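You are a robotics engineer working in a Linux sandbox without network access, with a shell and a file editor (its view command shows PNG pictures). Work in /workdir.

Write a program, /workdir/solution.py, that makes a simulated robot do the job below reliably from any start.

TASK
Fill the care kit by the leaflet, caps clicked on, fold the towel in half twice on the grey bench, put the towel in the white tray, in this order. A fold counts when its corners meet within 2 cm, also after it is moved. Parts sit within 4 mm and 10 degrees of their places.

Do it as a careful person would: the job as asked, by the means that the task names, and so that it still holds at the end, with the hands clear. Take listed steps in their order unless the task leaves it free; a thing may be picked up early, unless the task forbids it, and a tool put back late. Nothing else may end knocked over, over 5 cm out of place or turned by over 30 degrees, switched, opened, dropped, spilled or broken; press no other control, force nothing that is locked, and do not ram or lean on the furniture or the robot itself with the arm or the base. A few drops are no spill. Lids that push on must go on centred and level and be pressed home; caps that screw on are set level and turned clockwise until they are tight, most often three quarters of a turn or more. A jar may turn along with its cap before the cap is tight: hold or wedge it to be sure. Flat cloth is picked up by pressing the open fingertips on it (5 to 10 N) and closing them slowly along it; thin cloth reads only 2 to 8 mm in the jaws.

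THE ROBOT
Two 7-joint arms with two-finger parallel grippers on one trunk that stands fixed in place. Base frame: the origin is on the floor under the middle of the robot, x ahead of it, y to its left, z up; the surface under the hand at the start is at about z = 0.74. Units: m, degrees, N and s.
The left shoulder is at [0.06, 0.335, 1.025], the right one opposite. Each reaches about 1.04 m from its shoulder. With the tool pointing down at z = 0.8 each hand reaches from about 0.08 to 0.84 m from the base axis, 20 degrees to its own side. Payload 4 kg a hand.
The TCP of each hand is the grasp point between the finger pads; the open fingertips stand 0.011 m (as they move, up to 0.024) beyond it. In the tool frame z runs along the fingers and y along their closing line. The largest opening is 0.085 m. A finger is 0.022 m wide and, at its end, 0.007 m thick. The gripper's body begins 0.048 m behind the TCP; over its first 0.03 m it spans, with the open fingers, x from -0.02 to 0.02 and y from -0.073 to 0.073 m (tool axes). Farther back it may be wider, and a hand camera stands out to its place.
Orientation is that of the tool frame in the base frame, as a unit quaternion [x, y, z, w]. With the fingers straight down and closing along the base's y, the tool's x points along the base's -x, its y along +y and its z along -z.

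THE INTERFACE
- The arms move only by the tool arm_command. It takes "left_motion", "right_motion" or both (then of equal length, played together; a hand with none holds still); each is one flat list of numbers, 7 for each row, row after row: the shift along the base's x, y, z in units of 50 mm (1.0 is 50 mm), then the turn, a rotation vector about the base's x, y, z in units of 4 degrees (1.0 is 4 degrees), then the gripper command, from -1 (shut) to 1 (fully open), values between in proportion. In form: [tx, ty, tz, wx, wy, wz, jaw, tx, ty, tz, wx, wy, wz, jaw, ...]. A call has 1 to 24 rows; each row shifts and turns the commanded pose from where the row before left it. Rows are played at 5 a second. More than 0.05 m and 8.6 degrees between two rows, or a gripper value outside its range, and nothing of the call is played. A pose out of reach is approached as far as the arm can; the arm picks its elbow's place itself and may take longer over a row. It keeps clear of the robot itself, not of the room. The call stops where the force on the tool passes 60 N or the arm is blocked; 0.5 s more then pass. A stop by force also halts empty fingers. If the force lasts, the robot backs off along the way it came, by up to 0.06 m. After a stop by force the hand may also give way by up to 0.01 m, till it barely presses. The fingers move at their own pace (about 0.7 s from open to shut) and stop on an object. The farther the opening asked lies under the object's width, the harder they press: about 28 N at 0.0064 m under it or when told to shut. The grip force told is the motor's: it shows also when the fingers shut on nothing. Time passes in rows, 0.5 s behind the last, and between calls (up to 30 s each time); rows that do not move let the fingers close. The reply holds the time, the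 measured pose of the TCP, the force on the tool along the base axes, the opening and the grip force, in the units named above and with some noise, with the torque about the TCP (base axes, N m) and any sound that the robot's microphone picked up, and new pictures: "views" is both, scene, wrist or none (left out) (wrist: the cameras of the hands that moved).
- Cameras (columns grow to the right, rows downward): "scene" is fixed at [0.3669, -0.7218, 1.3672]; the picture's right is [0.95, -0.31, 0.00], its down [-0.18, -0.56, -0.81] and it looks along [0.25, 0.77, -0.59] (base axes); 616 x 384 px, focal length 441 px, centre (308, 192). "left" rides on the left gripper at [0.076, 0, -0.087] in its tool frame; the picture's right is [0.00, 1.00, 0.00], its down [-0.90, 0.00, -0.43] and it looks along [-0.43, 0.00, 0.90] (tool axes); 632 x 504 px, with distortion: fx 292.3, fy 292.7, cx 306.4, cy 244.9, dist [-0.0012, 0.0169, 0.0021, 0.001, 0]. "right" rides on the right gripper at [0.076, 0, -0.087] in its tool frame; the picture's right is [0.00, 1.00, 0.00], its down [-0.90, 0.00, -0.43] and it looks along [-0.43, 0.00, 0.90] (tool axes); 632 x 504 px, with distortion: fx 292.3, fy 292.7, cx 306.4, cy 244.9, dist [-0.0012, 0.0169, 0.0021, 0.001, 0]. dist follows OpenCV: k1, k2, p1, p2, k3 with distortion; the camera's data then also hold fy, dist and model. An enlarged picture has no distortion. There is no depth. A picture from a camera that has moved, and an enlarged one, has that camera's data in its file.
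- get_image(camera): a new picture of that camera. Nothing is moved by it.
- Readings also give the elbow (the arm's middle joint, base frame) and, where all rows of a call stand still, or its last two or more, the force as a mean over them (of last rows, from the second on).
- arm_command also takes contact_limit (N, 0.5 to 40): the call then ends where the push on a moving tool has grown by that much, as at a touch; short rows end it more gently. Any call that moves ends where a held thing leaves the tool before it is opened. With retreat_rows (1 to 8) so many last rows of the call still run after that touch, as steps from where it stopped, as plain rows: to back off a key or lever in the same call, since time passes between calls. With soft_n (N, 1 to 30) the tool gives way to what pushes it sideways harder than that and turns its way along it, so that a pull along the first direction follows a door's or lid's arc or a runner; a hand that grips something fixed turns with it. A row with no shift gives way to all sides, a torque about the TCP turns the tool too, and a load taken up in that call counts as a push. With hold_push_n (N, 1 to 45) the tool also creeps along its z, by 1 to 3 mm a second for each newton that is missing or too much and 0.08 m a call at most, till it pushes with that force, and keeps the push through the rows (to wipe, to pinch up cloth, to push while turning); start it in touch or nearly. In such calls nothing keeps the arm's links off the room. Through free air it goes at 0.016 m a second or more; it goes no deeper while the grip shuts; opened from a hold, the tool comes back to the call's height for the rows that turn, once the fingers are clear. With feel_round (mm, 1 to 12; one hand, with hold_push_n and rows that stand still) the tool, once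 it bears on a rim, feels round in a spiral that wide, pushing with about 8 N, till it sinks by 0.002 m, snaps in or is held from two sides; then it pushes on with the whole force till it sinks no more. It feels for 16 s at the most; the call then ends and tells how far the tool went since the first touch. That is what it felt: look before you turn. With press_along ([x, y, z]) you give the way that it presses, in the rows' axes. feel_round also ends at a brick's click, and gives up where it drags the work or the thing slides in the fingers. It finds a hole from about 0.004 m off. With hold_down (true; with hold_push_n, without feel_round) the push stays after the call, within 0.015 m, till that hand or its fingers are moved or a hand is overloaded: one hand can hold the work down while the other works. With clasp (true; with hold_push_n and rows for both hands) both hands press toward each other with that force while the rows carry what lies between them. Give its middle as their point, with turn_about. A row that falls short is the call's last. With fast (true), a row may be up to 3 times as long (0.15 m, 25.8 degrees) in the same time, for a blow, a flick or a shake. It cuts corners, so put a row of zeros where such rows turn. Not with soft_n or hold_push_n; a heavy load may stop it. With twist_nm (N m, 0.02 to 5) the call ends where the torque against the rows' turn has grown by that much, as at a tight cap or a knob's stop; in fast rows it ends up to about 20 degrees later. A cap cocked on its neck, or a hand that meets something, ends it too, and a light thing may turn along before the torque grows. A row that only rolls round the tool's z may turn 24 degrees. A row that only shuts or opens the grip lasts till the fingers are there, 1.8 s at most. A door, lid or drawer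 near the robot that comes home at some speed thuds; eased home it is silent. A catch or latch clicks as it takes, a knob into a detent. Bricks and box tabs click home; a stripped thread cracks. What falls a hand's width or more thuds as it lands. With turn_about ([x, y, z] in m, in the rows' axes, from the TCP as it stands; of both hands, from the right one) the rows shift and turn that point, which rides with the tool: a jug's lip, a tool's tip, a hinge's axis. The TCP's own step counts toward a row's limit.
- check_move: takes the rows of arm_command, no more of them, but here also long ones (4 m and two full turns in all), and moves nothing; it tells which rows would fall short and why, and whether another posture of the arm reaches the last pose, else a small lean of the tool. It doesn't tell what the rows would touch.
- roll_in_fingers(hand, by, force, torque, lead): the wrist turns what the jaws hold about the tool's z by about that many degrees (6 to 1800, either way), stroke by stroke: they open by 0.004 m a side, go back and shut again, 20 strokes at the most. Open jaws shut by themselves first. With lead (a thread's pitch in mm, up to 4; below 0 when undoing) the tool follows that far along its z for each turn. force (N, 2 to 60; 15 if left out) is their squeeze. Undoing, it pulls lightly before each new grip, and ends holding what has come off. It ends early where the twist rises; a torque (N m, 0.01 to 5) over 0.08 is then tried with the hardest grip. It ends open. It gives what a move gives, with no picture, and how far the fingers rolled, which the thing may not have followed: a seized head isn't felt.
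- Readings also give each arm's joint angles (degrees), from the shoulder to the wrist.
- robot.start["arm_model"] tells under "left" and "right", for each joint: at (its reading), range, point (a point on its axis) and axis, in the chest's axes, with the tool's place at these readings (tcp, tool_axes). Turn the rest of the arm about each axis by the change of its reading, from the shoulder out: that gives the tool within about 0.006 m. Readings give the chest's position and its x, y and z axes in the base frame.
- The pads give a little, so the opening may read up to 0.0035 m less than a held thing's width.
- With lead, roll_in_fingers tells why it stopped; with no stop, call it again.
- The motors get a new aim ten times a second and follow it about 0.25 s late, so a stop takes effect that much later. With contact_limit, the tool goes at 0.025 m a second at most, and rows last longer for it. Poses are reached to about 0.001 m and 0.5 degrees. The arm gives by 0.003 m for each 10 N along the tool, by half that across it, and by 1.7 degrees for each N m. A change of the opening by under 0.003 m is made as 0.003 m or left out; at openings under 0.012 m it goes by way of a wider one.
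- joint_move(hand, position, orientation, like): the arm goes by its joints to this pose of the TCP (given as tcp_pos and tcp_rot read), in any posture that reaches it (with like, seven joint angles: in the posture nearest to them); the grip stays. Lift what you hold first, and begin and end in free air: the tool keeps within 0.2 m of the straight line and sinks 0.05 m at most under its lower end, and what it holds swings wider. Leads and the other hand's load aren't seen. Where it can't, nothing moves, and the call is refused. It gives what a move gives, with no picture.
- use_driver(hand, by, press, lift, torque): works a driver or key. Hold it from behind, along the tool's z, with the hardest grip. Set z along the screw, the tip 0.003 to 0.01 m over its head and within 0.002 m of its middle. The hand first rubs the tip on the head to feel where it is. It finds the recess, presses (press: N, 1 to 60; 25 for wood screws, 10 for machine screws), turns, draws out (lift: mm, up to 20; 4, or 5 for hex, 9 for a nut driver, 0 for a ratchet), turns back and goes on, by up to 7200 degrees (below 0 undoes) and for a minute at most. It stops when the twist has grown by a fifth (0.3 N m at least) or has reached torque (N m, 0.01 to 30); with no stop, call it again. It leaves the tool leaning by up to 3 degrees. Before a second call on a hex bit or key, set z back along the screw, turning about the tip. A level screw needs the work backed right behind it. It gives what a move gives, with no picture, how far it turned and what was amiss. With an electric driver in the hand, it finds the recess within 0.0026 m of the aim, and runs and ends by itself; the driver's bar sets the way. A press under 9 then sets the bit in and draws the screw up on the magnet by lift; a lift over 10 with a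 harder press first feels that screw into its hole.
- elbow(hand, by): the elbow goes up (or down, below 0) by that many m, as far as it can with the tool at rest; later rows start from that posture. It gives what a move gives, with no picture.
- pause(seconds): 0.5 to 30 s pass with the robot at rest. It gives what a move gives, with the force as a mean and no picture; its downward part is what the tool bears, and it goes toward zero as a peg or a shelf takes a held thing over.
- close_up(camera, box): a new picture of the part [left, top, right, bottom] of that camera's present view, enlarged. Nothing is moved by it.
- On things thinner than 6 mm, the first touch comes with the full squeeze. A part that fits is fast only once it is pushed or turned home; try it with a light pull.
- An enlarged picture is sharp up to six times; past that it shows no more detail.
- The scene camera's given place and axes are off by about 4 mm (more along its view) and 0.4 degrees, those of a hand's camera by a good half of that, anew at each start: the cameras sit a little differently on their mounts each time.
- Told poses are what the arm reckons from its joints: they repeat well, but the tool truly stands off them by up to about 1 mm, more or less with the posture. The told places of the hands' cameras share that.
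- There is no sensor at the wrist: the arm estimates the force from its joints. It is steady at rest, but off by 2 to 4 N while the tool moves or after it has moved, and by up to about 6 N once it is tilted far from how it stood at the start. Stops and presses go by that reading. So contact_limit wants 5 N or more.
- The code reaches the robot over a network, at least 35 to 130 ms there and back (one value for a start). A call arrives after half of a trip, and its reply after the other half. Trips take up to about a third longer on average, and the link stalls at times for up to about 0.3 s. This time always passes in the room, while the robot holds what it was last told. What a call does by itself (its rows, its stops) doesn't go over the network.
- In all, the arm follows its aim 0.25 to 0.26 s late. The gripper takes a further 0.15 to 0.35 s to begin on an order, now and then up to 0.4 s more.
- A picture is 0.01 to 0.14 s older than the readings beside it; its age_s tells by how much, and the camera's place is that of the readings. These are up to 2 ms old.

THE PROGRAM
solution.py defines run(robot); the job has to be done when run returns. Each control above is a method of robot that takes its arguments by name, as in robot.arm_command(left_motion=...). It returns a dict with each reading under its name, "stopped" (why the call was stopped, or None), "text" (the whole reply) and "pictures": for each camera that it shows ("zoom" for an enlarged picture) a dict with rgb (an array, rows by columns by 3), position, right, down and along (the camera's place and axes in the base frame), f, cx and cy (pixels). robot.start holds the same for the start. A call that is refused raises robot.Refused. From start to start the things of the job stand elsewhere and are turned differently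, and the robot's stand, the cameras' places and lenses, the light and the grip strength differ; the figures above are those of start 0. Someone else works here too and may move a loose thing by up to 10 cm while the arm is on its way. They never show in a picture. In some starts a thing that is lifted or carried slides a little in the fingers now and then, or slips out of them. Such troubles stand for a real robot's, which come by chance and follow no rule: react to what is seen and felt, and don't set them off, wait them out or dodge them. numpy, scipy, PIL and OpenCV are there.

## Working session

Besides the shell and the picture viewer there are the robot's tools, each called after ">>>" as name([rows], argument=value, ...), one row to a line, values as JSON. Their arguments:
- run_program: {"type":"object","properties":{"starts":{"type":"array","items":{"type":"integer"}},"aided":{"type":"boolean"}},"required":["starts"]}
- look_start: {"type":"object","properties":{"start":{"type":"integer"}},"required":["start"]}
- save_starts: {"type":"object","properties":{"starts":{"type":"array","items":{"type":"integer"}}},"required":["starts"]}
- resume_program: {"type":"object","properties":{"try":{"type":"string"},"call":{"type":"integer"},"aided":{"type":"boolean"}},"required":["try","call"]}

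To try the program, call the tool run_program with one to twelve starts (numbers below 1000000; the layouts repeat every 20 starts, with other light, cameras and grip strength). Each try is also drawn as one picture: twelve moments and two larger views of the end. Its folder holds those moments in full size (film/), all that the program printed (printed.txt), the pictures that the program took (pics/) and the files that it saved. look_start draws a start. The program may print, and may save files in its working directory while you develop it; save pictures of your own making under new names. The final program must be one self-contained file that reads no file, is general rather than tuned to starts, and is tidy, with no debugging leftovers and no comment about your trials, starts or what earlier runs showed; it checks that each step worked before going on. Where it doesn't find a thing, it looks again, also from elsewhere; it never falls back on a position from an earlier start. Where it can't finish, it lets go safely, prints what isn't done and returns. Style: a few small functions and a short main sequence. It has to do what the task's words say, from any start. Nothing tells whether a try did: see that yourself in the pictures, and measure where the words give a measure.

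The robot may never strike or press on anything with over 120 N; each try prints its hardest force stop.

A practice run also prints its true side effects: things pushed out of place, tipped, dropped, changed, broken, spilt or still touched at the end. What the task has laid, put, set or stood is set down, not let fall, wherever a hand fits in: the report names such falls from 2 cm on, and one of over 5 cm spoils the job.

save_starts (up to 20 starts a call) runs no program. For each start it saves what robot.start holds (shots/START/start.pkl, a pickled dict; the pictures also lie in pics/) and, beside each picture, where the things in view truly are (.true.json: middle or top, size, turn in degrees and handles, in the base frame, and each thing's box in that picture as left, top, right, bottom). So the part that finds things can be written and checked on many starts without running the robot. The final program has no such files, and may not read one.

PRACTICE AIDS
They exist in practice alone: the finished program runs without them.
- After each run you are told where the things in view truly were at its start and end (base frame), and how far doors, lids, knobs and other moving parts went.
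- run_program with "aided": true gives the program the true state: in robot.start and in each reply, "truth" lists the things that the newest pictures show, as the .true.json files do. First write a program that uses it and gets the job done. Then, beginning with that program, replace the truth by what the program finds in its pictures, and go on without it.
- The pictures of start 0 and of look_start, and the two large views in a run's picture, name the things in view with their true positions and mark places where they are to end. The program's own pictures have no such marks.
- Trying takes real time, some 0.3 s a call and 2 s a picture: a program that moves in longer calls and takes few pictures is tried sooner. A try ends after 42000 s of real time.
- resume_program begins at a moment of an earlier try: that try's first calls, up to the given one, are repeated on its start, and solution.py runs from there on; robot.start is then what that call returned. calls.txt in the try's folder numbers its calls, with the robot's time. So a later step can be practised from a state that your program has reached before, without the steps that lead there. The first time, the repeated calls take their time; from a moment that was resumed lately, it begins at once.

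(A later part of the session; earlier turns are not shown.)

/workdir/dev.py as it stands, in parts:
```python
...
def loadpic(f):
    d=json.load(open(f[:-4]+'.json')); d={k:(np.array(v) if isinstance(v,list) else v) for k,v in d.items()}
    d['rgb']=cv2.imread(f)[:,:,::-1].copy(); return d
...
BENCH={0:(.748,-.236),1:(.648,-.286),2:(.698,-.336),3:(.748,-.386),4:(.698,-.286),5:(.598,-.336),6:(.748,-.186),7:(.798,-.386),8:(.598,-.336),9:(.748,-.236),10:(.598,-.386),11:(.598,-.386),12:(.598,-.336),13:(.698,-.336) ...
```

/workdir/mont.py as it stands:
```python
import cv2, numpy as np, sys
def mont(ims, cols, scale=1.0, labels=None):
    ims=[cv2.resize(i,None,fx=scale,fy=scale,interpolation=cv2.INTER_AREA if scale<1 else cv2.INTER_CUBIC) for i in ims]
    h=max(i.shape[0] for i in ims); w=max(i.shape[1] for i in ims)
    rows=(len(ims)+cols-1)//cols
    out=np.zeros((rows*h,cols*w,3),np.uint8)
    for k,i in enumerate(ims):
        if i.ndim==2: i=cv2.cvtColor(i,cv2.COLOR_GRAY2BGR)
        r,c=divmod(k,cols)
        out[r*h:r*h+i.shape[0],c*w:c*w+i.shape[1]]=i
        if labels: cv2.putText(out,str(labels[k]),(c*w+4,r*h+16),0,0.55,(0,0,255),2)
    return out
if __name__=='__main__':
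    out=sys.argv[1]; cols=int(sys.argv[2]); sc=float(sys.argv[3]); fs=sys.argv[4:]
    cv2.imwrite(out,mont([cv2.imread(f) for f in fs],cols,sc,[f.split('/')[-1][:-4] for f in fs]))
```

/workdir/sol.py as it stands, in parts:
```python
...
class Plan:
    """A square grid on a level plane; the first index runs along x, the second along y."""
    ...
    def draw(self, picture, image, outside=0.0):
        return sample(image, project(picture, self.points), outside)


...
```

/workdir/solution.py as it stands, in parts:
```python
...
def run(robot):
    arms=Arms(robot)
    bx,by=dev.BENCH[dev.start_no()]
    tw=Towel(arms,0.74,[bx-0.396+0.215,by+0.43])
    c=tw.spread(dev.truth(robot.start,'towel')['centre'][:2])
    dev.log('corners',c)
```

>>> run_program(starts=[1,2,4,8,15,18], aided=true)

```text
start 1: the program ran to its end; ended at 168 s after 51 calls; force stops 0; side effects: none; picture: runs/009_start1/film.png
truly, at the start (base frame, m): white tray middle [0.536, -0.372, 0.751], turned 1.0 degrees; lens mist bottle middle [0.596, -0.367, 0.781], turned 1.0 degrees; black dust blower middle [0.482, -0.37, 0.79], turned 1.0 degrees; anti-fog dropper middle [0.477, -0.431, 0.774], turned 1.0 degrees; seal grease pot middle [0.537, -0.43, 0.761], turned 1.0 degrees; purple lens brush middle [0.597, -0.429, 0.773], turned 1.0 degrees; yellow swab tube middle [0.543, -0.368, 0.775], turned 1.0 degrees; blue mist cap middle [0.471, -0.487, 0.756], turned 0.0 degrees; green dropper cap middle [0.605, -0.485, 0.754], turned 0.0 degrees; orange grease lid middle [0.518, -0.486, 0.749], turned 0.0 degrees; purple brush cap middle [0.565, -0.486, 0.757], turned 0.0 degrees; towel middle [0.494, 0.056, 0.768], its own corners [[0.596, 0.022, 0.742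], [0.56, 0.118, 0.741], [0.413, 0.06, 0.742], [0.461, -0.016, 0.741]], 29% lying open; grey bench top [0.648, -0.286, 0.74], turned 90.0 degrees; white tray top [0.536, -0.427, 0.744], turned 1.0 degrees; care kit leaflet middle [0.771, -0.203, 0.873], turned -91.0 degrees
truly, at the end (base frame, m): white tray middle [0.536, -0.372, 0.751], turned 1.0 degrees; lens mist bottle middle [0.596, -0.367, 0.781], turned 1.0 degrees; black dust blower middle [0.482, -0.37, 0.79], turned 1.0 degrees; anti-fog dropper middle [0.477, -0.431, 0.774], turned 1.0 degrees; seal grease pot middle [0.537, -0.43, 0.761], turned 1.0 degrees; purple lens brush middle [0.597, -0.429, 0.773], turned 1.0 degrees; yellow swab tube middle [0.543, -0.368, 0.775], turned 1.0 degrees; blue mist cap middle [0.471, -0.487, 0.756], turned 0.0 degrees; green dropper cap middle [0.605, -0.485, 0.754], turned 0.0 degrees; orange grease lid middle [0.518, -0.486, 0.749], turned 0.0 degrees; purple brush cap middle [0.565, -0.486, 0.757], turned 0.0 degrees; towel middle [0.49, 0.123, 0.744], its own corners [[0.388, 0.266, 0.741], [0.608, 0.275, 0.741], [0.62, -0.015, 0.743], [0.423, 0.024, 0.741]], 85% lying open; grey bench top [0.648, -0.286, 0.74], turned 90.0 degrees; white tray top [0.536, -0.427, 0.744], turned 1.0 degrees; care kit leaflet middle [0.771, -0.203, 0.873], turned -91.0 degrees

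start 2: the program ran to its end; ended at 181 s after 58 calls; force stops 1, the hardest at 64 N; side effects: dry towel on the floor; picture: runs/009_start2/film.png
truly, at the start (base frame, m): white tray middle [0.555, -0.325, 0.751], turned 172.0 degrees; lens mist bottle middle [0.495, -0.321, 0.781], turned 172.0 degrees; black dust blower middle [0.608, -0.335, 0.79], turned 172.0 degrees; anti-fog dropper middle [0.622, -0.276, 0.774], turned 172.0 degrees; seal grease pot middle [0.563, -0.268, 0.761], turned 172.0 degrees; purple lens brush middle [0.503, -0.26, 0.773], turned 172.0 degrees; yellow swab tube middle [0.547, -0.328, 0.775], turned 172.0 degrees; blue mist cap middle [0.635, -0.221, 0.756], turned 172.0 degrees; green dropper cap middle [0.503, -0.203, 0.754], turned 172.0 degrees; orange grease lid middle [0.589, -0.215, 0.749], turned 172.0 degrees; purple brush cap middle [0.542, -0.209, 0.757], turned 172.0 degrees; towel middle [0.534, 0.06, 0.769], its own corners [[0.62, -0.006, 0.744], [0.615, 0.103, 0.741], [0.46, 0.092, 0.742], [0.479, 0.002, 0.741]], 28% lying open; grey bench top [0.698, -0.336, 0.74], turned 90.0 degrees; white tray top [0.562, -0.271, 0.744], turned 172.0 degrees; care kit leaflet middle [0.823, -0.236, 0.873], turned -90.0 degrees
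truly, at the end (base frame, m): white tray middle [0.555, -0.326, 0.751], turned 172.0 degrees; lens mist bottle middle [0.495, -0.321, 0.781], turned 172.0 degrees; black dust blower middle [0.609, -0.335, 0.79], turned 172.0 degrees; anti-fog dropper middle [0.622, -0.276, 0.774], turned 173.0 degrees; seal grease pot middle [0.558, -0.271, 0.761], turned 172.0 degrees; purple lens brush middle [0.504, -0.26, 0.773], turned 172.0 degrees; yellow swab tube middle [0.548, -0.329, 0.775], turned 172.0 degrees; blue mist cap middle [0.637, -0.222, 0.756], turned 164.0 degrees; green dropper cap middle [0.503, -0.203, 0.754], turned 172.0 degrees; orange grease lid middle [0.594, -0.216, 0.749], turned 171.0 degrees; purple brush cap middle [0.543, -0.209, 0.757], turned 172.0 degrees; grey bench top [0.698, -0.336, 0.74], turned 90.0 degrees; white tray top [0.563, -0.271, 0.744], turned 172.0 degrees; care kit leaflet middle [0.823, -0.236, 0.873], turned -90.0 degrees

start 4: the program ran to its end; ended at 157 s after 51 calls; force stops 0; side effects: none; picture: runs/009_start4/film.png
truly, at the start (base frame, m): white tray middle [0.471, -0.333, 0.751], turned -21.0 degrees; lens mist bottle middle [0.529, -0.351, 0.781], turned -21.0 degrees; black dust blower middle [0.421, -0.312, 0.79], turned -21.0 degrees; anti-fog dropper middle [0.394, -0.365, 0.774], turned -21.0 degrees; seal grease pot middle [0.45, -0.387, 0.761], turned -21.0 degrees; purple lens brush middle [0.506, -0.409, 0.773], turned -21.0 degrees; yellow swab tube middle [0.479, -0.332, 0.775], turned -21.0 degrees; blue mist cap middle [0.369, -0.415, 0.756], turned -21.0 degrees; green dropper cap middle [0.494, -0.464, 0.754], turned -21.0 degrees; orange grease lid middle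 [0.412, -0.432, 0.749], turned -21.0 degrees; purple brush cap middle [0.456, -0.449, 0.757], turned -21.0 degrees; towel middle [0.496, 0.055, 0.766], its own corners [[0.594, 0.018, 0.742], [0.575, 0.106, 0.741], [0.416, 0.062, 0.742], [0.464, -0.017, 0.741]], 29% lying open; grey bench top [0.698, -0.286, 0.74], turned 90.0 degrees; white tray top [0.451, -0.384, 0.744], turned -21.0 degrees
truly, at the end (base frame, m): white tray middle [0.471, -0.333, 0.751], turned -21.0 degrees; lens mist bottle middle [0.529, -0.351, 0.781], turned -21.0 degrees; black dust blower middle [0.421, -0.312, 0.79], turned -21.0 degrees; anti-fog dropper middle [0.394, -0.365, 0.774], turned -21.0 degrees; seal grease pot middle [0.45, -0.387, 0.761], turned -21.0 degrees; purple lens brush middle [0.506, -0.409, 0.773], turned -21.0 degrees; yellow swab tube middle [0.479, -0.332, 0.775], turned -21.0 degrees; blue mist cap middle [0.369, -0.415, 0.756], turned -21.0 degrees; orange grease lid middle [0.412, -0.432, 0.749], turned -21.0 degrees; towel middle [0.536, 0.156, 0.745], its own corners [[0.654, 0.019, 0.769], [0.667, 0.279, 0.756], [0.479, 0.295, 0.742], [0.411, 0.077, 0.749]], 79% lying open; grey bench top [0.698, -0.286, 0.74], turned 90.0 degrees; white tray top [0.451, -0.384, 0.744], turned -21.0 degrees; care kit leaflet middle [0.824, -0.148, 0.873], turned -85.0 degrees

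start 8: the program crashed; ended at 48 s after 16 calls; force stops 1, the hardest at 74 N; side effects: none; picture: runs/009_start8/film.png
truly, at the start (base frame, m): white tray middle [0.346, -0.428, 0.751], turned -10.0 degrees; lens mist bottle middle [0.406, -0.434, 0.781], turned -10.0 degrees; black dust blower middle [0.293, -0.417, 0.79], turned -10.0 degrees; anti-fog dropper middle [0.277, -0.475, 0.774], turned -10.0 degrees; seal grease pot middle [0.336, -0.485, 0.761], turned -10.0 degrees; purple lens brush middle [0.395, -0.495, 0.773], turned -10.0 degrees; yellow swab tube middle [0.353, -0.425, 0.775], turned -10.0 degrees; blue mist cap middle [0.261, -0.529, 0.756], turned -10.0 degrees; green dropper cap middle [0.393, -0.552, 0.754], turned -10.0 degrees; orange grease lid middle [0.308, -0.537, 0.749], turned -10.0 degrees; purple brush cap middle [0.354, -0.545, 0.757], turned -10.0 degrees; towel middle [0.402, 0.022, 0.769], its own corners [[0.505, -0.005, 0.744], [0.477, 0.084, 0.741], [0.321, 0.021, 0.742], [0.375, -0.054, 0.741]], 29% lying open; grey bench top [0.598, -0.336, 0.74], turned 90.0 degrees; white tray top [0.336, -0.482, 0.744], turned -10.0 degrees; care kit leaflet middle [0.722, -0.206, 0.873], turned -85.0 degrees
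truly, at the end (base frame, m): white tray middle [0.346, -0.428, 0.751], turned -10.0 degrees; lens mist bottle middle [0.406, -0.434, 0.781], turned -10.0 degrees; black dust blower middle [0.293, -0.417, 0.79], turned -10.0 degrees; anti-fog dropper middle [0.277, -0.475, 0.774], turned -10.0 degrees; seal grease pot middle [0.336, -0.485, 0.761], turned -10.0 degrees; purple lens brush middle [0.395, -0.495, 0.773], turned -10.0 degrees; yellow swab tube middle [0.353, -0.425, 0.775], turned -10.0 degrees; blue mist cap middle [0.261, -0.529, 0.756], turned -10.0 degrees; green dropper cap middle [0.393, -0.552, 0.754], turned -10.0 degrees; orange grease lid middle [0.308, -0.537, 0.749], turned -10.0 degrees; purple brush cap middle [0.354, -0.545, 0.757], turned -10.0 degrees; towel middle [0.471, 0.066, 0.744], its own corners [[0.516, 0.196, 0.75], [0.295, 0.138, 0.745], [0.426, -0.124, 0.742], [0.498, -0.007, 0.741]], 77% lying open; grey bench top [0.598, -0.336, 0.74], turned 90.0 degrees; white tray top [0.336, -0.482, 0.744], turned -10.0 degrees; care kit leaflet middle [0.722, -0.206, 0.873], turned -85.0 degrees
Traceback (most recent call last):
  File "solution.py", line 9, in run
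    c=tw.spread(dev.truth(robot.start,'towel')['centre'][:2])
  File "/workdir/sol.py", line 437, in spread
    self.spread_pass(a.place + 0.024 * a.inward, b.place + 0.024 * b.inward)
    ~~~~~~~~~~~~~~~~^^^^^^^^^^^^^^^^^^^^^^^^^^^^^^^^^^^^^^^^^^^^^^^^^^^^^^^^
  File "/workdir/sol.py", line 404, in spread_pass
    yaw = self.take_pair(a, b)
  File "/workdir/sol.py", line 390, in take_pair
    self.pinch(poses)
    ~~~~~~~~~~^^^^^^^
  File "/workdir/sol.py", line 374, in pinch
    arms.play({h: [changed(p, (rise[h] + 0.0007 * (k % 2)) * UP, opening=p[6] * k / 4) for k in (3, 2, 1, 0, 0)]
    ~~~~~~~~~^^^^^^^^^^^^^^^^^^^^^^^^^^^^^^^^^^^^^^^^^^^^^^^^^^^^^^^^^^^^^^^^^^^^^^^^^^^^^^^^^^^^^^^^^^^^^^^^^^^
  File "/workdir/sol.py", line 140, in play
    self.reply = self.robot.arm_command(**motions, **options)
                 ~~~~~~~~~~~~~~~~~~~~~~^^^^^^^^^^^^^^^^^^^^^^
Refused: row 1 steps farther than a row can; nothing moved

start 15: the program ran to its end; ended at 154 s after 51 calls; force stops 0; side effects: none; picture: runs/009_start15/film.png
truly, at the start (base frame, m): white tray middle [0.511, -0.341, 0.751], turned -175.0 degrees; lens mist bottle middle [0.452, -0.35, 0.781], turned -175.0 degrees; black dust blower middle [0.565, -0.338, 0.79], turned -175.0 degrees; anti-fog dropper middle [0.566, -0.278, 0.774], turned -175.0 degrees; seal grease pot middle [0.506, -0.283, 0.761], turned -175.0 degrees; purple lens brush middle [0.447, -0.288, 0.773], turned -175.0 degrees; yellow swab tube middle [0.504, -0.345, 0.775], turned -175.0 degrees; blue mist cap middle [0.568, -0.222, 0.756], turned -175.0 degrees; green dropper cap middle [0.434, -0.233, 0.754], turned -175.0 degrees; orange grease lid middle [0.521, -0.226, 0.749], turned -175.0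 degrees; purple brush cap middle [0.474, -0.229, 0.757], turned -175.0 degrees; towel middle [0.483, 0.056, 0.769], its own corners [[0.567, -0.013, 0.741], [0.558, 0.096, 0.741], [0.41, 0.082, 0.742], [0.431, 0.009, 0.741]], 29% lying open; grey bench top [0.648, -0.336, 0.74], turned 90.0 degrees; white tray top [0.507, -0.286, 0.744], turned -175.0 degrees; care kit leaflet middle [0.773, -0.239, 0.873], turned -85.0 degrees
truly, at the end (base frame, m): white tray middle [0.511, -0.341, 0.751], turned -175.0 degrees; lens mist bottle middle [0.452, -0.35, 0.781], turned -175.0 degrees; black dust blower middle [0.565, -0.338, 0.79], turned -175.0 degrees; anti-fog dropper middle [0.566, -0.278, 0.774], turned -175.0 degrees; seal grease pot middle [0.506, -0.283, 0.761], turned -175.0 degrees; purple lens brush middle [0.447, -0.288, 0.773], turned -175.0 degrees; yellow swab tube middle [0.504, -0.345, 0.775], turned -175.0 degrees; blue mist cap middle [0.568, -0.222, 0.756], turned -175.0 degrees; green dropper cap middle [0.434, -0.233, 0.754], turned -175.0 degrees; orange grease lid middle [0.521, -0.226, 0.749], turned -175.0 degrees; purple brush cap middle [0.474, -0.229, 0.757], turned -175.0 degrees; towel middle [0.488, 0.123, 0.744], its own corners [[0.608, -0.026, 0.743], [0.382, -0.02, 0.741], [0.356, 0.26, 0.756], [0.599, 0.196, 0.741]], 82% lying open; grey bench top [0.648, -0.336, 0.74], turned 90.0 degrees; white tray top [0.507, -0.286, 0.744], turned -175.0 degrees; care kit leaflet middle [0.773, -0.239, 0.873], turned -85.0 degrees

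start 18: the program ran to its end; ended at 141 s after 42 calls; force stops 0; side effects: none; picture: runs/009_start18/film.png
truly, at the start (base frame, m): white tray middle [0.531, -0.253, 0.751], turned -8.0 degrees; lens mist bottle middle [0.591, -0.258, 0.781], turned -8.0 degrees; black dust blower middle [0.478, -0.243, 0.79], turned -8.0 degrees; anti-fog dropper middle [0.463, -0.301, 0.774], turned -8.0 degrees; seal grease pot middle [0.523, -0.31, 0.761], turned -8.0 degrees; purple lens brush middle [0.582, -0.319, 0.773], turned -8.0 degrees; yellow swab tube middle [0.539, -0.25, 0.775], turned -8.0 degrees; blue mist cap middle [0.449, -0.356, 0.756], turned -8.0 degrees; green dropper cap middle [0.582, -0.376, 0.754], turned -8.0 degrees; orange grease lid middle [0.495, -0.363, 0.749], turned -8.0 degrees; purple brush cap middle [0.542, -0.37, 0.757], turned -8.0 degrees; towel middle [0.437, 0.196, 0.77], its own corners [[0.532, 0.142, 0.745], [0.509, 0.238, 0.741], [0.358, 0.21, 0.742], [0.391, 0.128, 0.741]], 29% lying open; grey bench top [0.648, -0.186, 0.74], turned 90.0 degrees; white tray top [0.523, -0.307, 0.744], turned -8.0 degrees; care kit leaflet middle [0.773, -0.064, 0.873], turned -88.0 degrees; teal t-shirt middle [0.658, -0.706, 0.772], its own corners (two of the hem, then the upper outer ends) [[0.643, -0.62, 0.742], [0.661, -0.697, 0.741], [0.559, -0.754, 0.741], [0.732, -0.649, 0.741]], the middle of its top edge [0.63, -0.796, 0.742], 21% lying open
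truly, at the end (base frame, m): white tray middle [0.531, -0.253, 0.751], turned -8.0 degrees; lens mist bottle middle [0.591, -0.258, 0.781], turned -8.0 degrees; black dust blower middle [0.478, -0.243, 0.79], turned -8.0 degrees; anti-fog dropper middle [0.463, -0.301, 0.774], turned -8.0 degrees; seal grease pot middle [0.523, -0.31, 0.761], turned -8.0 degrees; purple lens brush middle [0.582, -0.319, 0.773], turned -8.0 degrees; yellow swab tube middle [0.539, -0.25, 0.775], turned -8.0 degrees; blue mist cap middle [0.449, -0.356, 0.756], turned -8.0 degrees; green dropper cap middle [0.582, -0.376, 0.754], turned -8.0 degrees; orange grease lid middle [0.495, -0.363, 0.749], turned -8.0 degrees; purple brush cap middle [0.542, -0.37, 0.757], turned -8.0 degrees; towel middle [0.505, 0.255, 0.744], its own corners [[0.371, 0.418, 0.741], [0.635, 0.385, 0.741], [0.623, 0.101, 0.749], [0.358, 0.126, 0.747]], 87% lying open; grey bench top [0.648, -0.186, 0.74], turned 90.0 degrees; white tray top [0.523, -0.307, 0.744], turned -8.0 degrees; care kit leaflet middle [0.773, -0.064, 0.873], turned -88.0 degrees
```

```bash
cd /workdir; ls runs; cat runs/009_start15/log.txt
```

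```text
002_start15
003_start15
004_start15
005_start15
006_start15
006_start4
006_start9
007_start15
008_start4
009_start1
009_start15
009_start18
009_start2
009_start4
009_start8
look area 0.0222 t6.6 real11 stop=None |l [0.484, 0.118, 1.093] F[-0.5, -2.2, -0.9] w85.2 |r [0.482, -0.326, 1.02] F[-0.7, 0.0, 1.1] w85.2
      [[567, -13, 1], [558, 96, 1], [410, 82, 2], [431, 9, 1]] 0.29 0.84
[([0.386, -0.006], 94, np.float64(0.75)), ([0.445, 0.002], 161, 0.0), ([0.55, -0.038], 114, np.float64(0.11)), ([0.594, -0.009], 87, np.float64(0.67)), ([0.565, 0.031], 166, 0.0), ([0.573, 0.13], 51, np.float64(0.0)), ([0.474, 0.137], 101, np.float64(0.05)), ([0.45, 0.133], 108, np.float64(0.07)), ([0.371, 0.071], 108, np.float64(0.42))]
pair [ 0.386 -0.006] [ 0.594 -0.009] 1.27
down       t12.4 real22 stop=None |l [0.575, -0.004, 0.765] F[0.3, -0.4, 0.7] w36.4 |r [0.395, 0.013, 0.766] F[-0.9, -0.1, 2.9] w36.0
      [[559, -2, 1], [557, 96, 1], [408, 81, 1], [432, 7, 1]] 0.3 0.832
shut       t19.4 real66 stop=None |l [0.575, -0.004, 0.766] F[1.3, -1.4, 1.3] w6.5 |r [0.395, 0.013, 0.767] F[-0.2, 0.3, 2.4] w1.9
      [[551, 4, 4], [557, 95, 1], [401, 74, 1], [436, 3, 1]] 0.28 0.829
lifted     t23.7 real95 stop=None |l [0.284, 0.181, 1.105] F[0.5, -0.9, -1.0] w3.2 |r [0.282, 0.007, 1.106] F[0.3, 0.9, 0.2] w1.9
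      [[274, 153, 346], [289, 177, 136], [250, -57, 207], [331, 33, 278]] 0.19 1.102
taut       t26.8 real115 stop=stopped in row 13 (left hand): the force |l [0.284, 0.234, 1.104] F[0.4, -3.6, 0.1] w3.2 |r [0.281, -0.048, 1.105] F[-0.1, 2.8, 0.2] w1.9
      [[278, 205, 339], [257, 163, 132], [261, -83, 199], [274, 16, 264]] 0.12 1.095
span 0.274
laid       t30.6 real141 stop=None |l [0.594, 0.231, 0.774] F[-2.2, -2.3, 2.6] w3.2 |r [0.594, -0.043, 0.773] F[-0.6, 2.4, 1.7] w1.9
      [[585, 205, 11], [380, 161, 12], [465, -113, 1], [509, 14, 1]] 0.67 0.769
look area 0.0617 t36.3 real160 stop=None |l [0.468, 0.032, 1.092] F[1.5, -0.9, -1.1] w84.8 |r [0.469, -0.286, 1.019] F[-0.5, 0.3, 1.4] w84.8
      [[582, 216, 10], [379, 161, 12], [463, -113, 1], [508, 14, 2]] 0.74 0.765
[([0.456, -0.112], 91, np.float64(0.99)), ([0.601, -0.07], 116, np.float64(0.16)), ([0.617, 0.222], 108, np.float64(0.02)), ([0.589, 0.24], 101, np.float64(0.05)), ([0.375, 0.166], 96, np.float64(0.37))]
pair [0.375 0.166] [ 0.456 -0.112] 2.3
down       t42.0 real168 stop=None |l [0.395, 0.153, 0.764] F[-1.9, -2.2, 1.0] w36.4 |r [0.467, -0.09, 0.764] F[-1.4, 0.7, 3.6] w36.4
      [[582, 216, 10], [382, 159, 2], [463, -113, 2], [508, 14, 2]] 0.74 0.765
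shut       t54.1 real232 stop=None |l [0.396, 0.153, 0.766] F[-0.7, -1.1, 1.9] w2.4 |r [0.467, -0.09, 0.766] F[0.1, 0.0, 4.4] w2.4
      [[578, 223, 1], [394, 159, 1], [472, -110, 2], [505, 12, 5]] 0.71 0.762
lifted     t57.0 real253 stop=None |l [0.283, 0.216, 1.104] F[0.4, -1.8, -3.1] w2.4 |r [0.282, -0.028, 1.104] F[-0.4, -0.1, 1.2] w2.4
      [[276, 257, 91], [281, 223, 340], [282, -48, 341], [269, -21, 80]] 0.12 1.094
taut       t58.5 real263 stop=stopped in row 4 (right hand): the force |l [0.283, 0.226, 1.105] F[0.5, -2.9, -0.4] w2.4 |r [0.283, -0.038, 1.104] F[-1.3, 2.9, 0.5] w2.4
      [[267, 252, 90], [282, 232, 341], [282, -58, 340], [264, -16, 84]] 0.09 1.094
span 0.26
laid       t62.2 real292 stop=None |l [0.591, 0.224, 0.772] F[-1.7, -0.1, 1.8] w2.4 |r [0.592, -0.038, 0.772] F[-1.5, 1.4, -0.1] w2.4
      [[382, 266, 19], [590, 231, 8], [591, -58, 9], [360, -19, 11]] 0.79 0.762
look area 0.0696 t68.2 real315 stop=None |l [0.466, 0.032, 1.091] F[0.6, 1.7, -1.7] w85.2 |r [0.466, -0.288, 1.019] F[-0.3, 0.4, 0.4] w85.2
      [[383, 265, 21], [605, 225, 20], [613, -54, 15], [360, -19, 11]] 0.83 0.767
[([0.35, -0.021], 86, np.float64(0.79)), ([0.61, -0.053], 92, np.float64(0.81)), ([0.61, 0.239], 61, np.float64(0.05)), ([0.374, 0.272], 70, np.float64(0.3))]
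pair [ 0.35  -0.021] [ 0.61  -0.053] 2.61
down       t75.8 real329 stop=None |l [0.593, -0.036, 0.764] F[0.2, -1.8, 5.7] w36.0 |r [0.369, -0.009, 0.764] F[0.0, 0.3, 4.0] w35.5
      [[383, 265, 21], [605, 226, 19], [612, -54, 15], [360, -18, 10]] 0.83 0.766
shut       t83.1 real367 stop=None |l [0.594, -0.036, 0.765] F[-0.1, -1.1, 3.1] w2.4 |r [0.369, -0.009, 0.766] F[0.2, 0.5, 4.9] w2.4
      [[377, 255, 18], [610, 213, 19], [607, -39, 10], [371, -9, 15]] 0.85 0.765
lifted     t86.7 real399 stop=None |l [0.282, 0.201, 1.102] F[1.6, -2.6, -2.1] w2.4 |r [0.28, -0.016, 1.104] F[-0.2, 0.2, -0.6] w2.4
      [[265, -39, 74], [254, 208, 89], [285, 216, 347], [280, -13, 354]] 0.16 1.098
taut       t88.4 real411 stop=stopped in row 6 (left hand): the force  |l [0.282, 0.217, 1.103] F[-1.1, -2.2, -0.9] w2.4 |r [0.281, -0.032, 1.104] F[0.3, 1.2, 0.0] w2.4
      [[256, -39, 73], [252, 222, 88], [284, 233, 347], [281, -29, 354]] 0.07 1.099
span 0.244
laid       t92.2 real436 stop=None |l [0.592, 0.216, 0.772] F[-0.8, -0.8, -0.3] w2.4 |r [0.592, -0.03, 0.773] F[-0.5, 0.4, 0.3] w2.4
      [[350, -43, 14], [365, 199, 17], [595, 232, 17], [592, -26, 23]] 0.76 0.768
look area 0.0721 t97.9 real456 stop=None |l [0.467, 0.034, 1.091] F[0.2, -1.7, 0.6] w85.2 |r [0.468, -0.286, 1.02] F[-1.6, 0.8, 0.8] w84.8
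      [[350, -43, 14], [365, 201, 17], [633, 228, 10], [632, -24, 1]] 0.85 0.768
[([0.341, -0.049], 71, np.float64(0.31)), ([0.625, -0.039], 87, np.float64(0.95)), ([0.623, 0.241], 87, np.float64(0.59)), ([0.344, 0.217], 74, np.float64(0.4))]
pair [ 0.625 -0.039] [0.623 0.241] 2.62
down       t104.0 real472 stop=None |l [0.605, 0.224, 0.764] F[1.2, -0.2, 2.7] w36.4 |r [0.609, -0.023, 0.765] F[-1.2, -0.7, 4.0] w35.5
      [[353, -39, 14], [371, 201, 17], [623, 231, 5], [632, -23, 0]] 0.84 0.759
shut       t111.1 real540 stop=None |l [0.605, 0.224, 0.766] F[-1.2, -1.9, 2.9] w3.6 |r [0.608, -0.023, 0.766] F[-0.6, -0.7, 4.9] w2.4
      [[369, -42, 13], [385, 199, 17], [607, 230, 4], [621, -23, 0]] 0.77 0.761
lifted     t115.0 real576 stop=None |l [0.282, 0.212, 1.104] F[0.5, -0.5, -1.4] w3.6 |r [0.283, -0.026, 1.104] F[-0.6, 0.4, -0.9] w2.4
      [[240, -40, 106], [267, 218, 110], [284, 217, 343], [302, -28, 326]] 0.12 1.097
taut       t116.4 real587 stop=stopped in row 4 (left hand): the force  |l [0.282, 0.219, 1.105] F[0.7, -3.1, -0.8] w3.6 |r [0.283, -0.033, 1.105] F[-1.1, 3.0, -0.2] w2.4
      [[255, -43, 105], [282, 219, 109], [284, 225, 343], [299, -34, 321]] 0.09 1.097
span 0.248
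laid       t120.9 real624 stop=None |l [0.591, 0.219, 0.771] F[-0.6, -1.4, -1.7] w3.6 |r [0.591, -0.03, 0.772] F[-0.3, 0.0, -0.7] w2.4
      [[382, -51, 7], [399, 194, 16], [593, 225, 10], [604, -28, 1]] 0.68 0.764
look area 0.0642 t126.0 real648 stop=None |l [0.466, 0.034, 1.092] F[1.4, -0.6, 0.6] w85.2 |r [0.465, -0.287, 1.019] F[0.1, -0.3, 0.7] w85.2
      [[382, -52, 8], [396, 194, 16], [634, 219, 8], [606, -24, 1]] 0.76 0.764
[([0.375, -0.055], 75, np.float64(0.52)), ([0.626, -0.04], 91, np.float64(0.97)), ([0.629, 0.233], 96, np.float64(0.4)), ([0.58, 0.25], 111, np.float64(0.23)), ([0.376, 0.208], 77, np.float64(0.49))]
pair [ 0.375 -0.055] [ 0.626 -0.04 ] 2.27
down       t131.9 real659 stop=None |l [0.61, -0.023, 0.764] F[-0.2, 0.0, 3.4] w36.4 |r [0.391, -0.038, 0.764] F[0.1, -0.2, 4.4] w36.0
      [[382, -51, 8], [396, 194, 16], [634, 219, 8], [606, -24, 1]] 0.76 0.764
shut       t139.7 real721 stop=None |l [0.61, -0.023, 0.766] F[-0.1, -1.7, 5.0] w2.9 |r [0.391, -0.038, 0.766] F[-1.1, 1.2, 5.9] w1.9
      [[387, -38, 22], [395, 173, 16], [640, 207, 4], [601, -25, 0]] 0.71 0.764
lifted     t144.0 real755 stop=None |l [0.283, 0.2, 1.103] F[-0.5, -2.5, -1.5] w2.9 |r [0.281, -0.012, 1.103] F[-1.4, -1.0, 0.1] w1.9
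      [[281, -15, 358], [275, -20, 109], [258, 255, 95], [296, 195, 322]] 0.14 1.098
taut       t145.4 real763 stop=stopped in row 4 (right hand): the force |l [0.282, 0.207, 1.104] F[-0.8, -2.8, -1.8] w2.9 |r [0.281, -0.019, 1.103] F[1.0, 0.9, -0.6] w1.9
      [[281, -22, 359], [284, -18, 107], [266, 257, 94], [295, 203, 322]] 0.12 1.099
span 0.221
laid       t149.9 real794 stop=None |l [0.592, 0.206, 0.772] F[0.5, -1.0, 0.7] w2.9 |r [0.592, -0.017, 0.773] F[-0.6, 0.3, 0.0] w1.9
      [[592, -20, 28], [382, -20, 1], [356, 260, 16], [599, 204, 1]] 0.78 0.768
corners None
```

```bash
cd /workdir
cat > vz.py <<'E'
from sol import *
from dev import *
from mont import mont
def looks(run,centre=None):
    s=int(run.split('start')[-1]); bx,by=BENCH[s%20]; out=[]
    for f in sorted(glob.glob(f'runs/{run}/pics/*_left.png'))[1:]:
        p=loadpic(f); plan=Plan(centre or [bx-0.19,by+0.43],0.25,0.001,0.742)
        im=plan.draw(p,p['rgb'][:,:,::-1].copy()); out.append(im)
    return out
if __name__=='__main__':
    ims=[];lab=[]; n=int(sys.argv[1])
    for r in sys.argv[2:]:
        L=looks(r)[:n]; ims+=L+[np.zeros((501,501,3),np.uint8)]*(n-len(L)); lab+=[r[-7:]]*n
    cv2.imwrite('viz/a.png',mont(ims,n,0.58,lab))
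E
python3 vz.py 5 009_start1 009_start2 009_start4 009_start8 009_start15 009_start18; grep -n -i "stop=stopped" runs/009_start[28]/log.txt | grep -v taut | cut -c1-250; grep -A4 -B6 "^pair" runs/009_start8/log.txt | tail -8 | cut -c1-260
```

```text
runs/009_start2/log.txt:54:lifted     t108.3 real477 stop=stopped in row 6 (left hand): the force  |l [0.54, -0.115, 0.878] F[-0.6, 1.7, -0.4] w0.0 |r [0.557, -0.195, 0.882] F[-2.2, 1.0, -3.1] w0.0
runs/009_start2/log.txt:69:lifted     t145.7 real592 stop=stopped in row 3 (left hand): the held t |l [0.585, -0.18, 0.815] F[-1.2, 0.4, -0.8] w0.0 |r [0.601, -0.237, 0.825] F[-2.2, -0.9, -2.6] w0.0
runs/009_start8/log.txt:20:down       t47.3 real200 stop=stopped in row 4 (left hand): the force  |l [0.351, 0.177, 0.763] F[0.2, 0.9, 4.8] w32.4 |r [0.451, -0.065, 0.776] F[1.5, 0.1, 2.8] w36.5
laid       t33.4 real169 stop=None |l [0.541, 0.219, 0.771] F[-0.5, -1.6, -0.8] w3.2 |r [0.541, -0.031, 0.773] F[-0.5, 0.4, 1.5] w3.5
      [[531, 200, 2], [294, 138, 5], [427, -123, 1], [506, 2, 7]] 0.75 0.763
look area 0.0650 t39.2 real186 stop=None |l [0.452, 0.08, 1.038] F[0.6, 1.9, -1.0] w78.3 |r [0.436, -0.25, 0.999] F[0.4, -0.7, 1.5] w79.1
      [[516, 196, 10], [294, 138, 5], [426, -124, 2], [498, -7, 1]] 0.77 0.762
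[([0.425, -0.125], 92, np.float64(0.98)), ([0.554, -0.071], 120, np.float64(0.08)), ([0.551, 0.217], 112, np.float64(0.23)), ([0.502, 0.233], 134, np.float64(0.01)), ([0.294, 0.138], 90, np.float64(0.98))]
pair [0.294 0.138] [ 0.425 -0.125] 3.71
down       t47.3 real200 stop=stopped in row 4 (left hand): the force  |l [0.351, 0.177, 0.763] F[0.2, 0.9, 4.8] w32.4 |r [0.451, -0.065, 0.776] F[1.5, 0.1, 2.8] w36.5
      [[516, 196, 10], [295, 138, 5], [426, -124, 2], [498, -7, 1]] 0.77 0.762
```

View /workdir/viz/a.png

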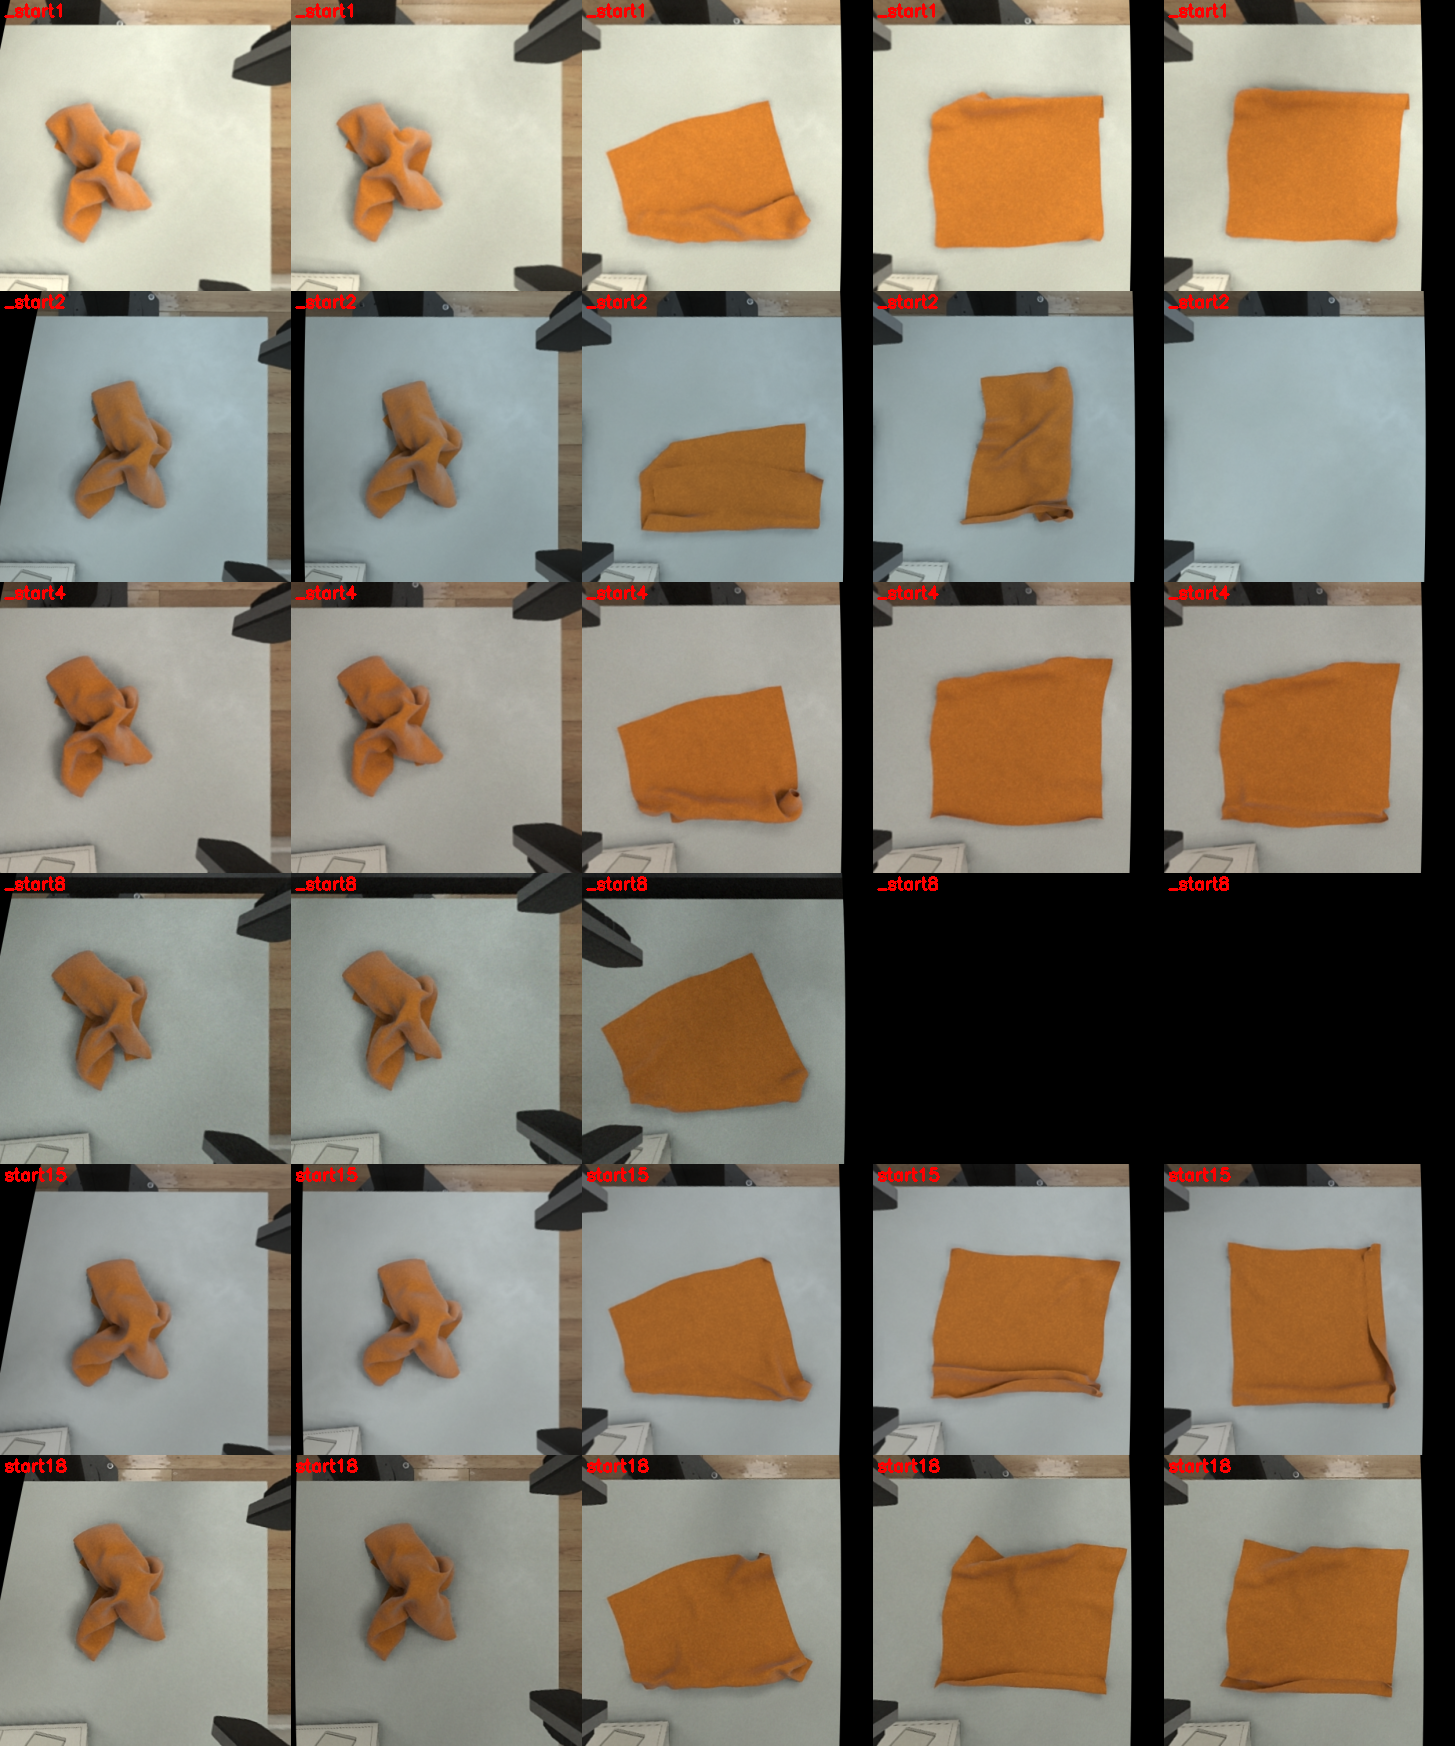

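```bash
cd /workdir; sed -n 29,46p runs/009_start2/log.txt | cut -c1-200; tail -8 runs/009_start8/calls.txt; grep -h -A1 "^laid" runs/009_start{1,4,18}/log.txt | grep -v laid | grep -v '^--' | head -14
```

```text
laid       t57.0 real264 stop=None |l [0.642, 0.177, 0.775] F[0.4, -2.1, 2.4] w2.0 |r [0.643, 0.011, 0.775] F[-2.4, 2.3, -2.1] w2.4
      [[642, -7, 11], [648, 138, 1], [477, 108, 1], [408, 28, 1]] 0.48 0.77
look area 0.0415 t62.9 real289 stop=None |l [0.516, 0.032, 1.093] F[-1.5, -0.9, 0.2] w85.2 |r [0.501, -0.288, 1.021] F[0.2, -1.1, -2.1] w85.2
      [[655, -5, 13], [640, 139, 1], [477, 108, 1], [408, 28, 1]] 0.49 0.771
[([0.406, 0.027], 83, np.float64(0.8)), ([0.659, -0.001], 78, np.float64(0.57)), ([0.655, 0.132], 176, 0.0), ([0.644, 0.189], 81, np.float64(0.16)), ([0.39, 0.174], 84, np.float64(0.53))]
pair [0.406 0.027] [ 0.659 -0.001] 2.12
down       t69.6 real300 stop=None |l [0.642, 0.017, 0.764] F[0.0, -0.7, 4.1] w36.4 |r [0.421, 0.045, 0.765] F[0.0, -1.4, 0.2] w36.0
      [[654, -4, 10], [640, 139, 1], [477, 108, 1], [408, 28, 1]] 0.5 0.771
shut       t81.1 real367 stop=None |l [0.643, 0.017, 0.766] F[-1.0, -0.5, 4.9] w2.0 |r [0.421, 0.045, 0.766] F[0.1, -1.3, -1.3] w0.0
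      [[656, 17, 14], [641, 137, 1], [477, 107, 1], [407, 27, 1]] 0.49 0.772
lifted     t84.5 real391 stop=None |l [0.33, 0.202, 1.105] F[1.4, -1.1, 0.0] w1.5 |r [0.332, -0.014, 1.106] F[-1.2, -1.5, -2.5] w0.0
      [[329, 214, 354], [367, 222, 82], [336, 289, 1], [261, 192, 71]] 0.13 1.094
taut       t88.0 real409 stop=None |l [0.33, 0.275, 1.105] F[0.2, -1.2, 1.3] w1.5 |r [0.332, -0.086, 1.107] F[-1.3, -0.3, -1.1] w0.0
      [[330, 287, 354], [395, 273, 89], [270, 261, -69], [314, 248, 62]] 0.13 1.094
span 0.356
laid       t91.8 real427 stop=None |l [0.64, 0.273, 0.773] F[-1.2, -0.3, 0.6] w1.5 |r [0.642, -0.084, 0.775] F[-2.2, -1.5, -1.1] w0.0
      [[641, 286, 23], [510, 315, -213], [258, 319, -68], [452, 276, 2]] 0.28 0.764
look area 0.0011 t97.7 real444 stop=None |l [0.516, 0.034, 1.092] F[-1.1, -1.2, -0.4] w85.2 |r [0.501, -0.286, 1.022] F[-0.8, -1.5, -2.5] w85.2
8 29.2 s arm_command
9 33.4 s arm_command
10 34.9 s arm_command
11 36.6 s arm_command
12 39.2 s arm_command
13 44.5 s arm_command
14 45.8 s arm_command
15 47.3 s arm_command
      [[591, 262, 12], [381, 217, 6], [470, -63, 2], [614, 61, 1]] 0.66 0.781
      [[410, 295, 1], [591, 277, 33], [591, 7, 17], [426, 45, 1]] 0.74 0.773
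      [[396, 320, 1], [598, 287, 2], [591, 5, 9], [393, 32, 1]] 0.79 0.768
      [[384, 289, 1], [592, 279, 8], [591, -21, 8], [389, 13, 1]] 0.84 0.765
      [[385, 267, 1], [592, 283, 8], [592, -14, 10], [423, 24, 2]] 0.8 0.763
      [[634, 230, 20], [439, 238, 1], [512, -46, 4], [666, 55, 10]] 0.63 0.786
      [[396, 304, 14], [641, 291, 7], [642, 1, 21], [469, 32, 1]] 0.82 0.761
      [[400, 300, 9], [643, 288, 22], [643, -7, 7], [483, 30, 1]] 0.81 0.763
      [[390, -21, 8], [410, 254, 15], [643, 263, 12], [647, 50, 1]] 0.75 0.77
      [[641, 17, 16], [641, 282, 20], [479, 295, 1], [412, 76, 9]] 0.71 0.771
      [[580, 396, 8], [378, 298, 13], [457, 37, 3], [549, 161, 2]] 0.71 0.769
      [[379, 435, 1], [591, 395, 8], [592, 107, 25], [349, 172, 9]] 0.77 0.772
      [[372, 420, 1], [591, 390, 25], [593, 89, 2], [354, 135, 7]] 0.8 0.765
      [[371, 418, 1], [593, 394, 24], [593, 100, 29], [358, 126, 7]] 0.8 0.769
```

```bash
cd /workdir; python3 mont.py viz/a.png 4 0.6 runs/009_start8/film/0[5-9]*.png runs/009_start8/film/1*.png runs/009_start2/film/0[3-7]*.png
```

```text
(no output)
```

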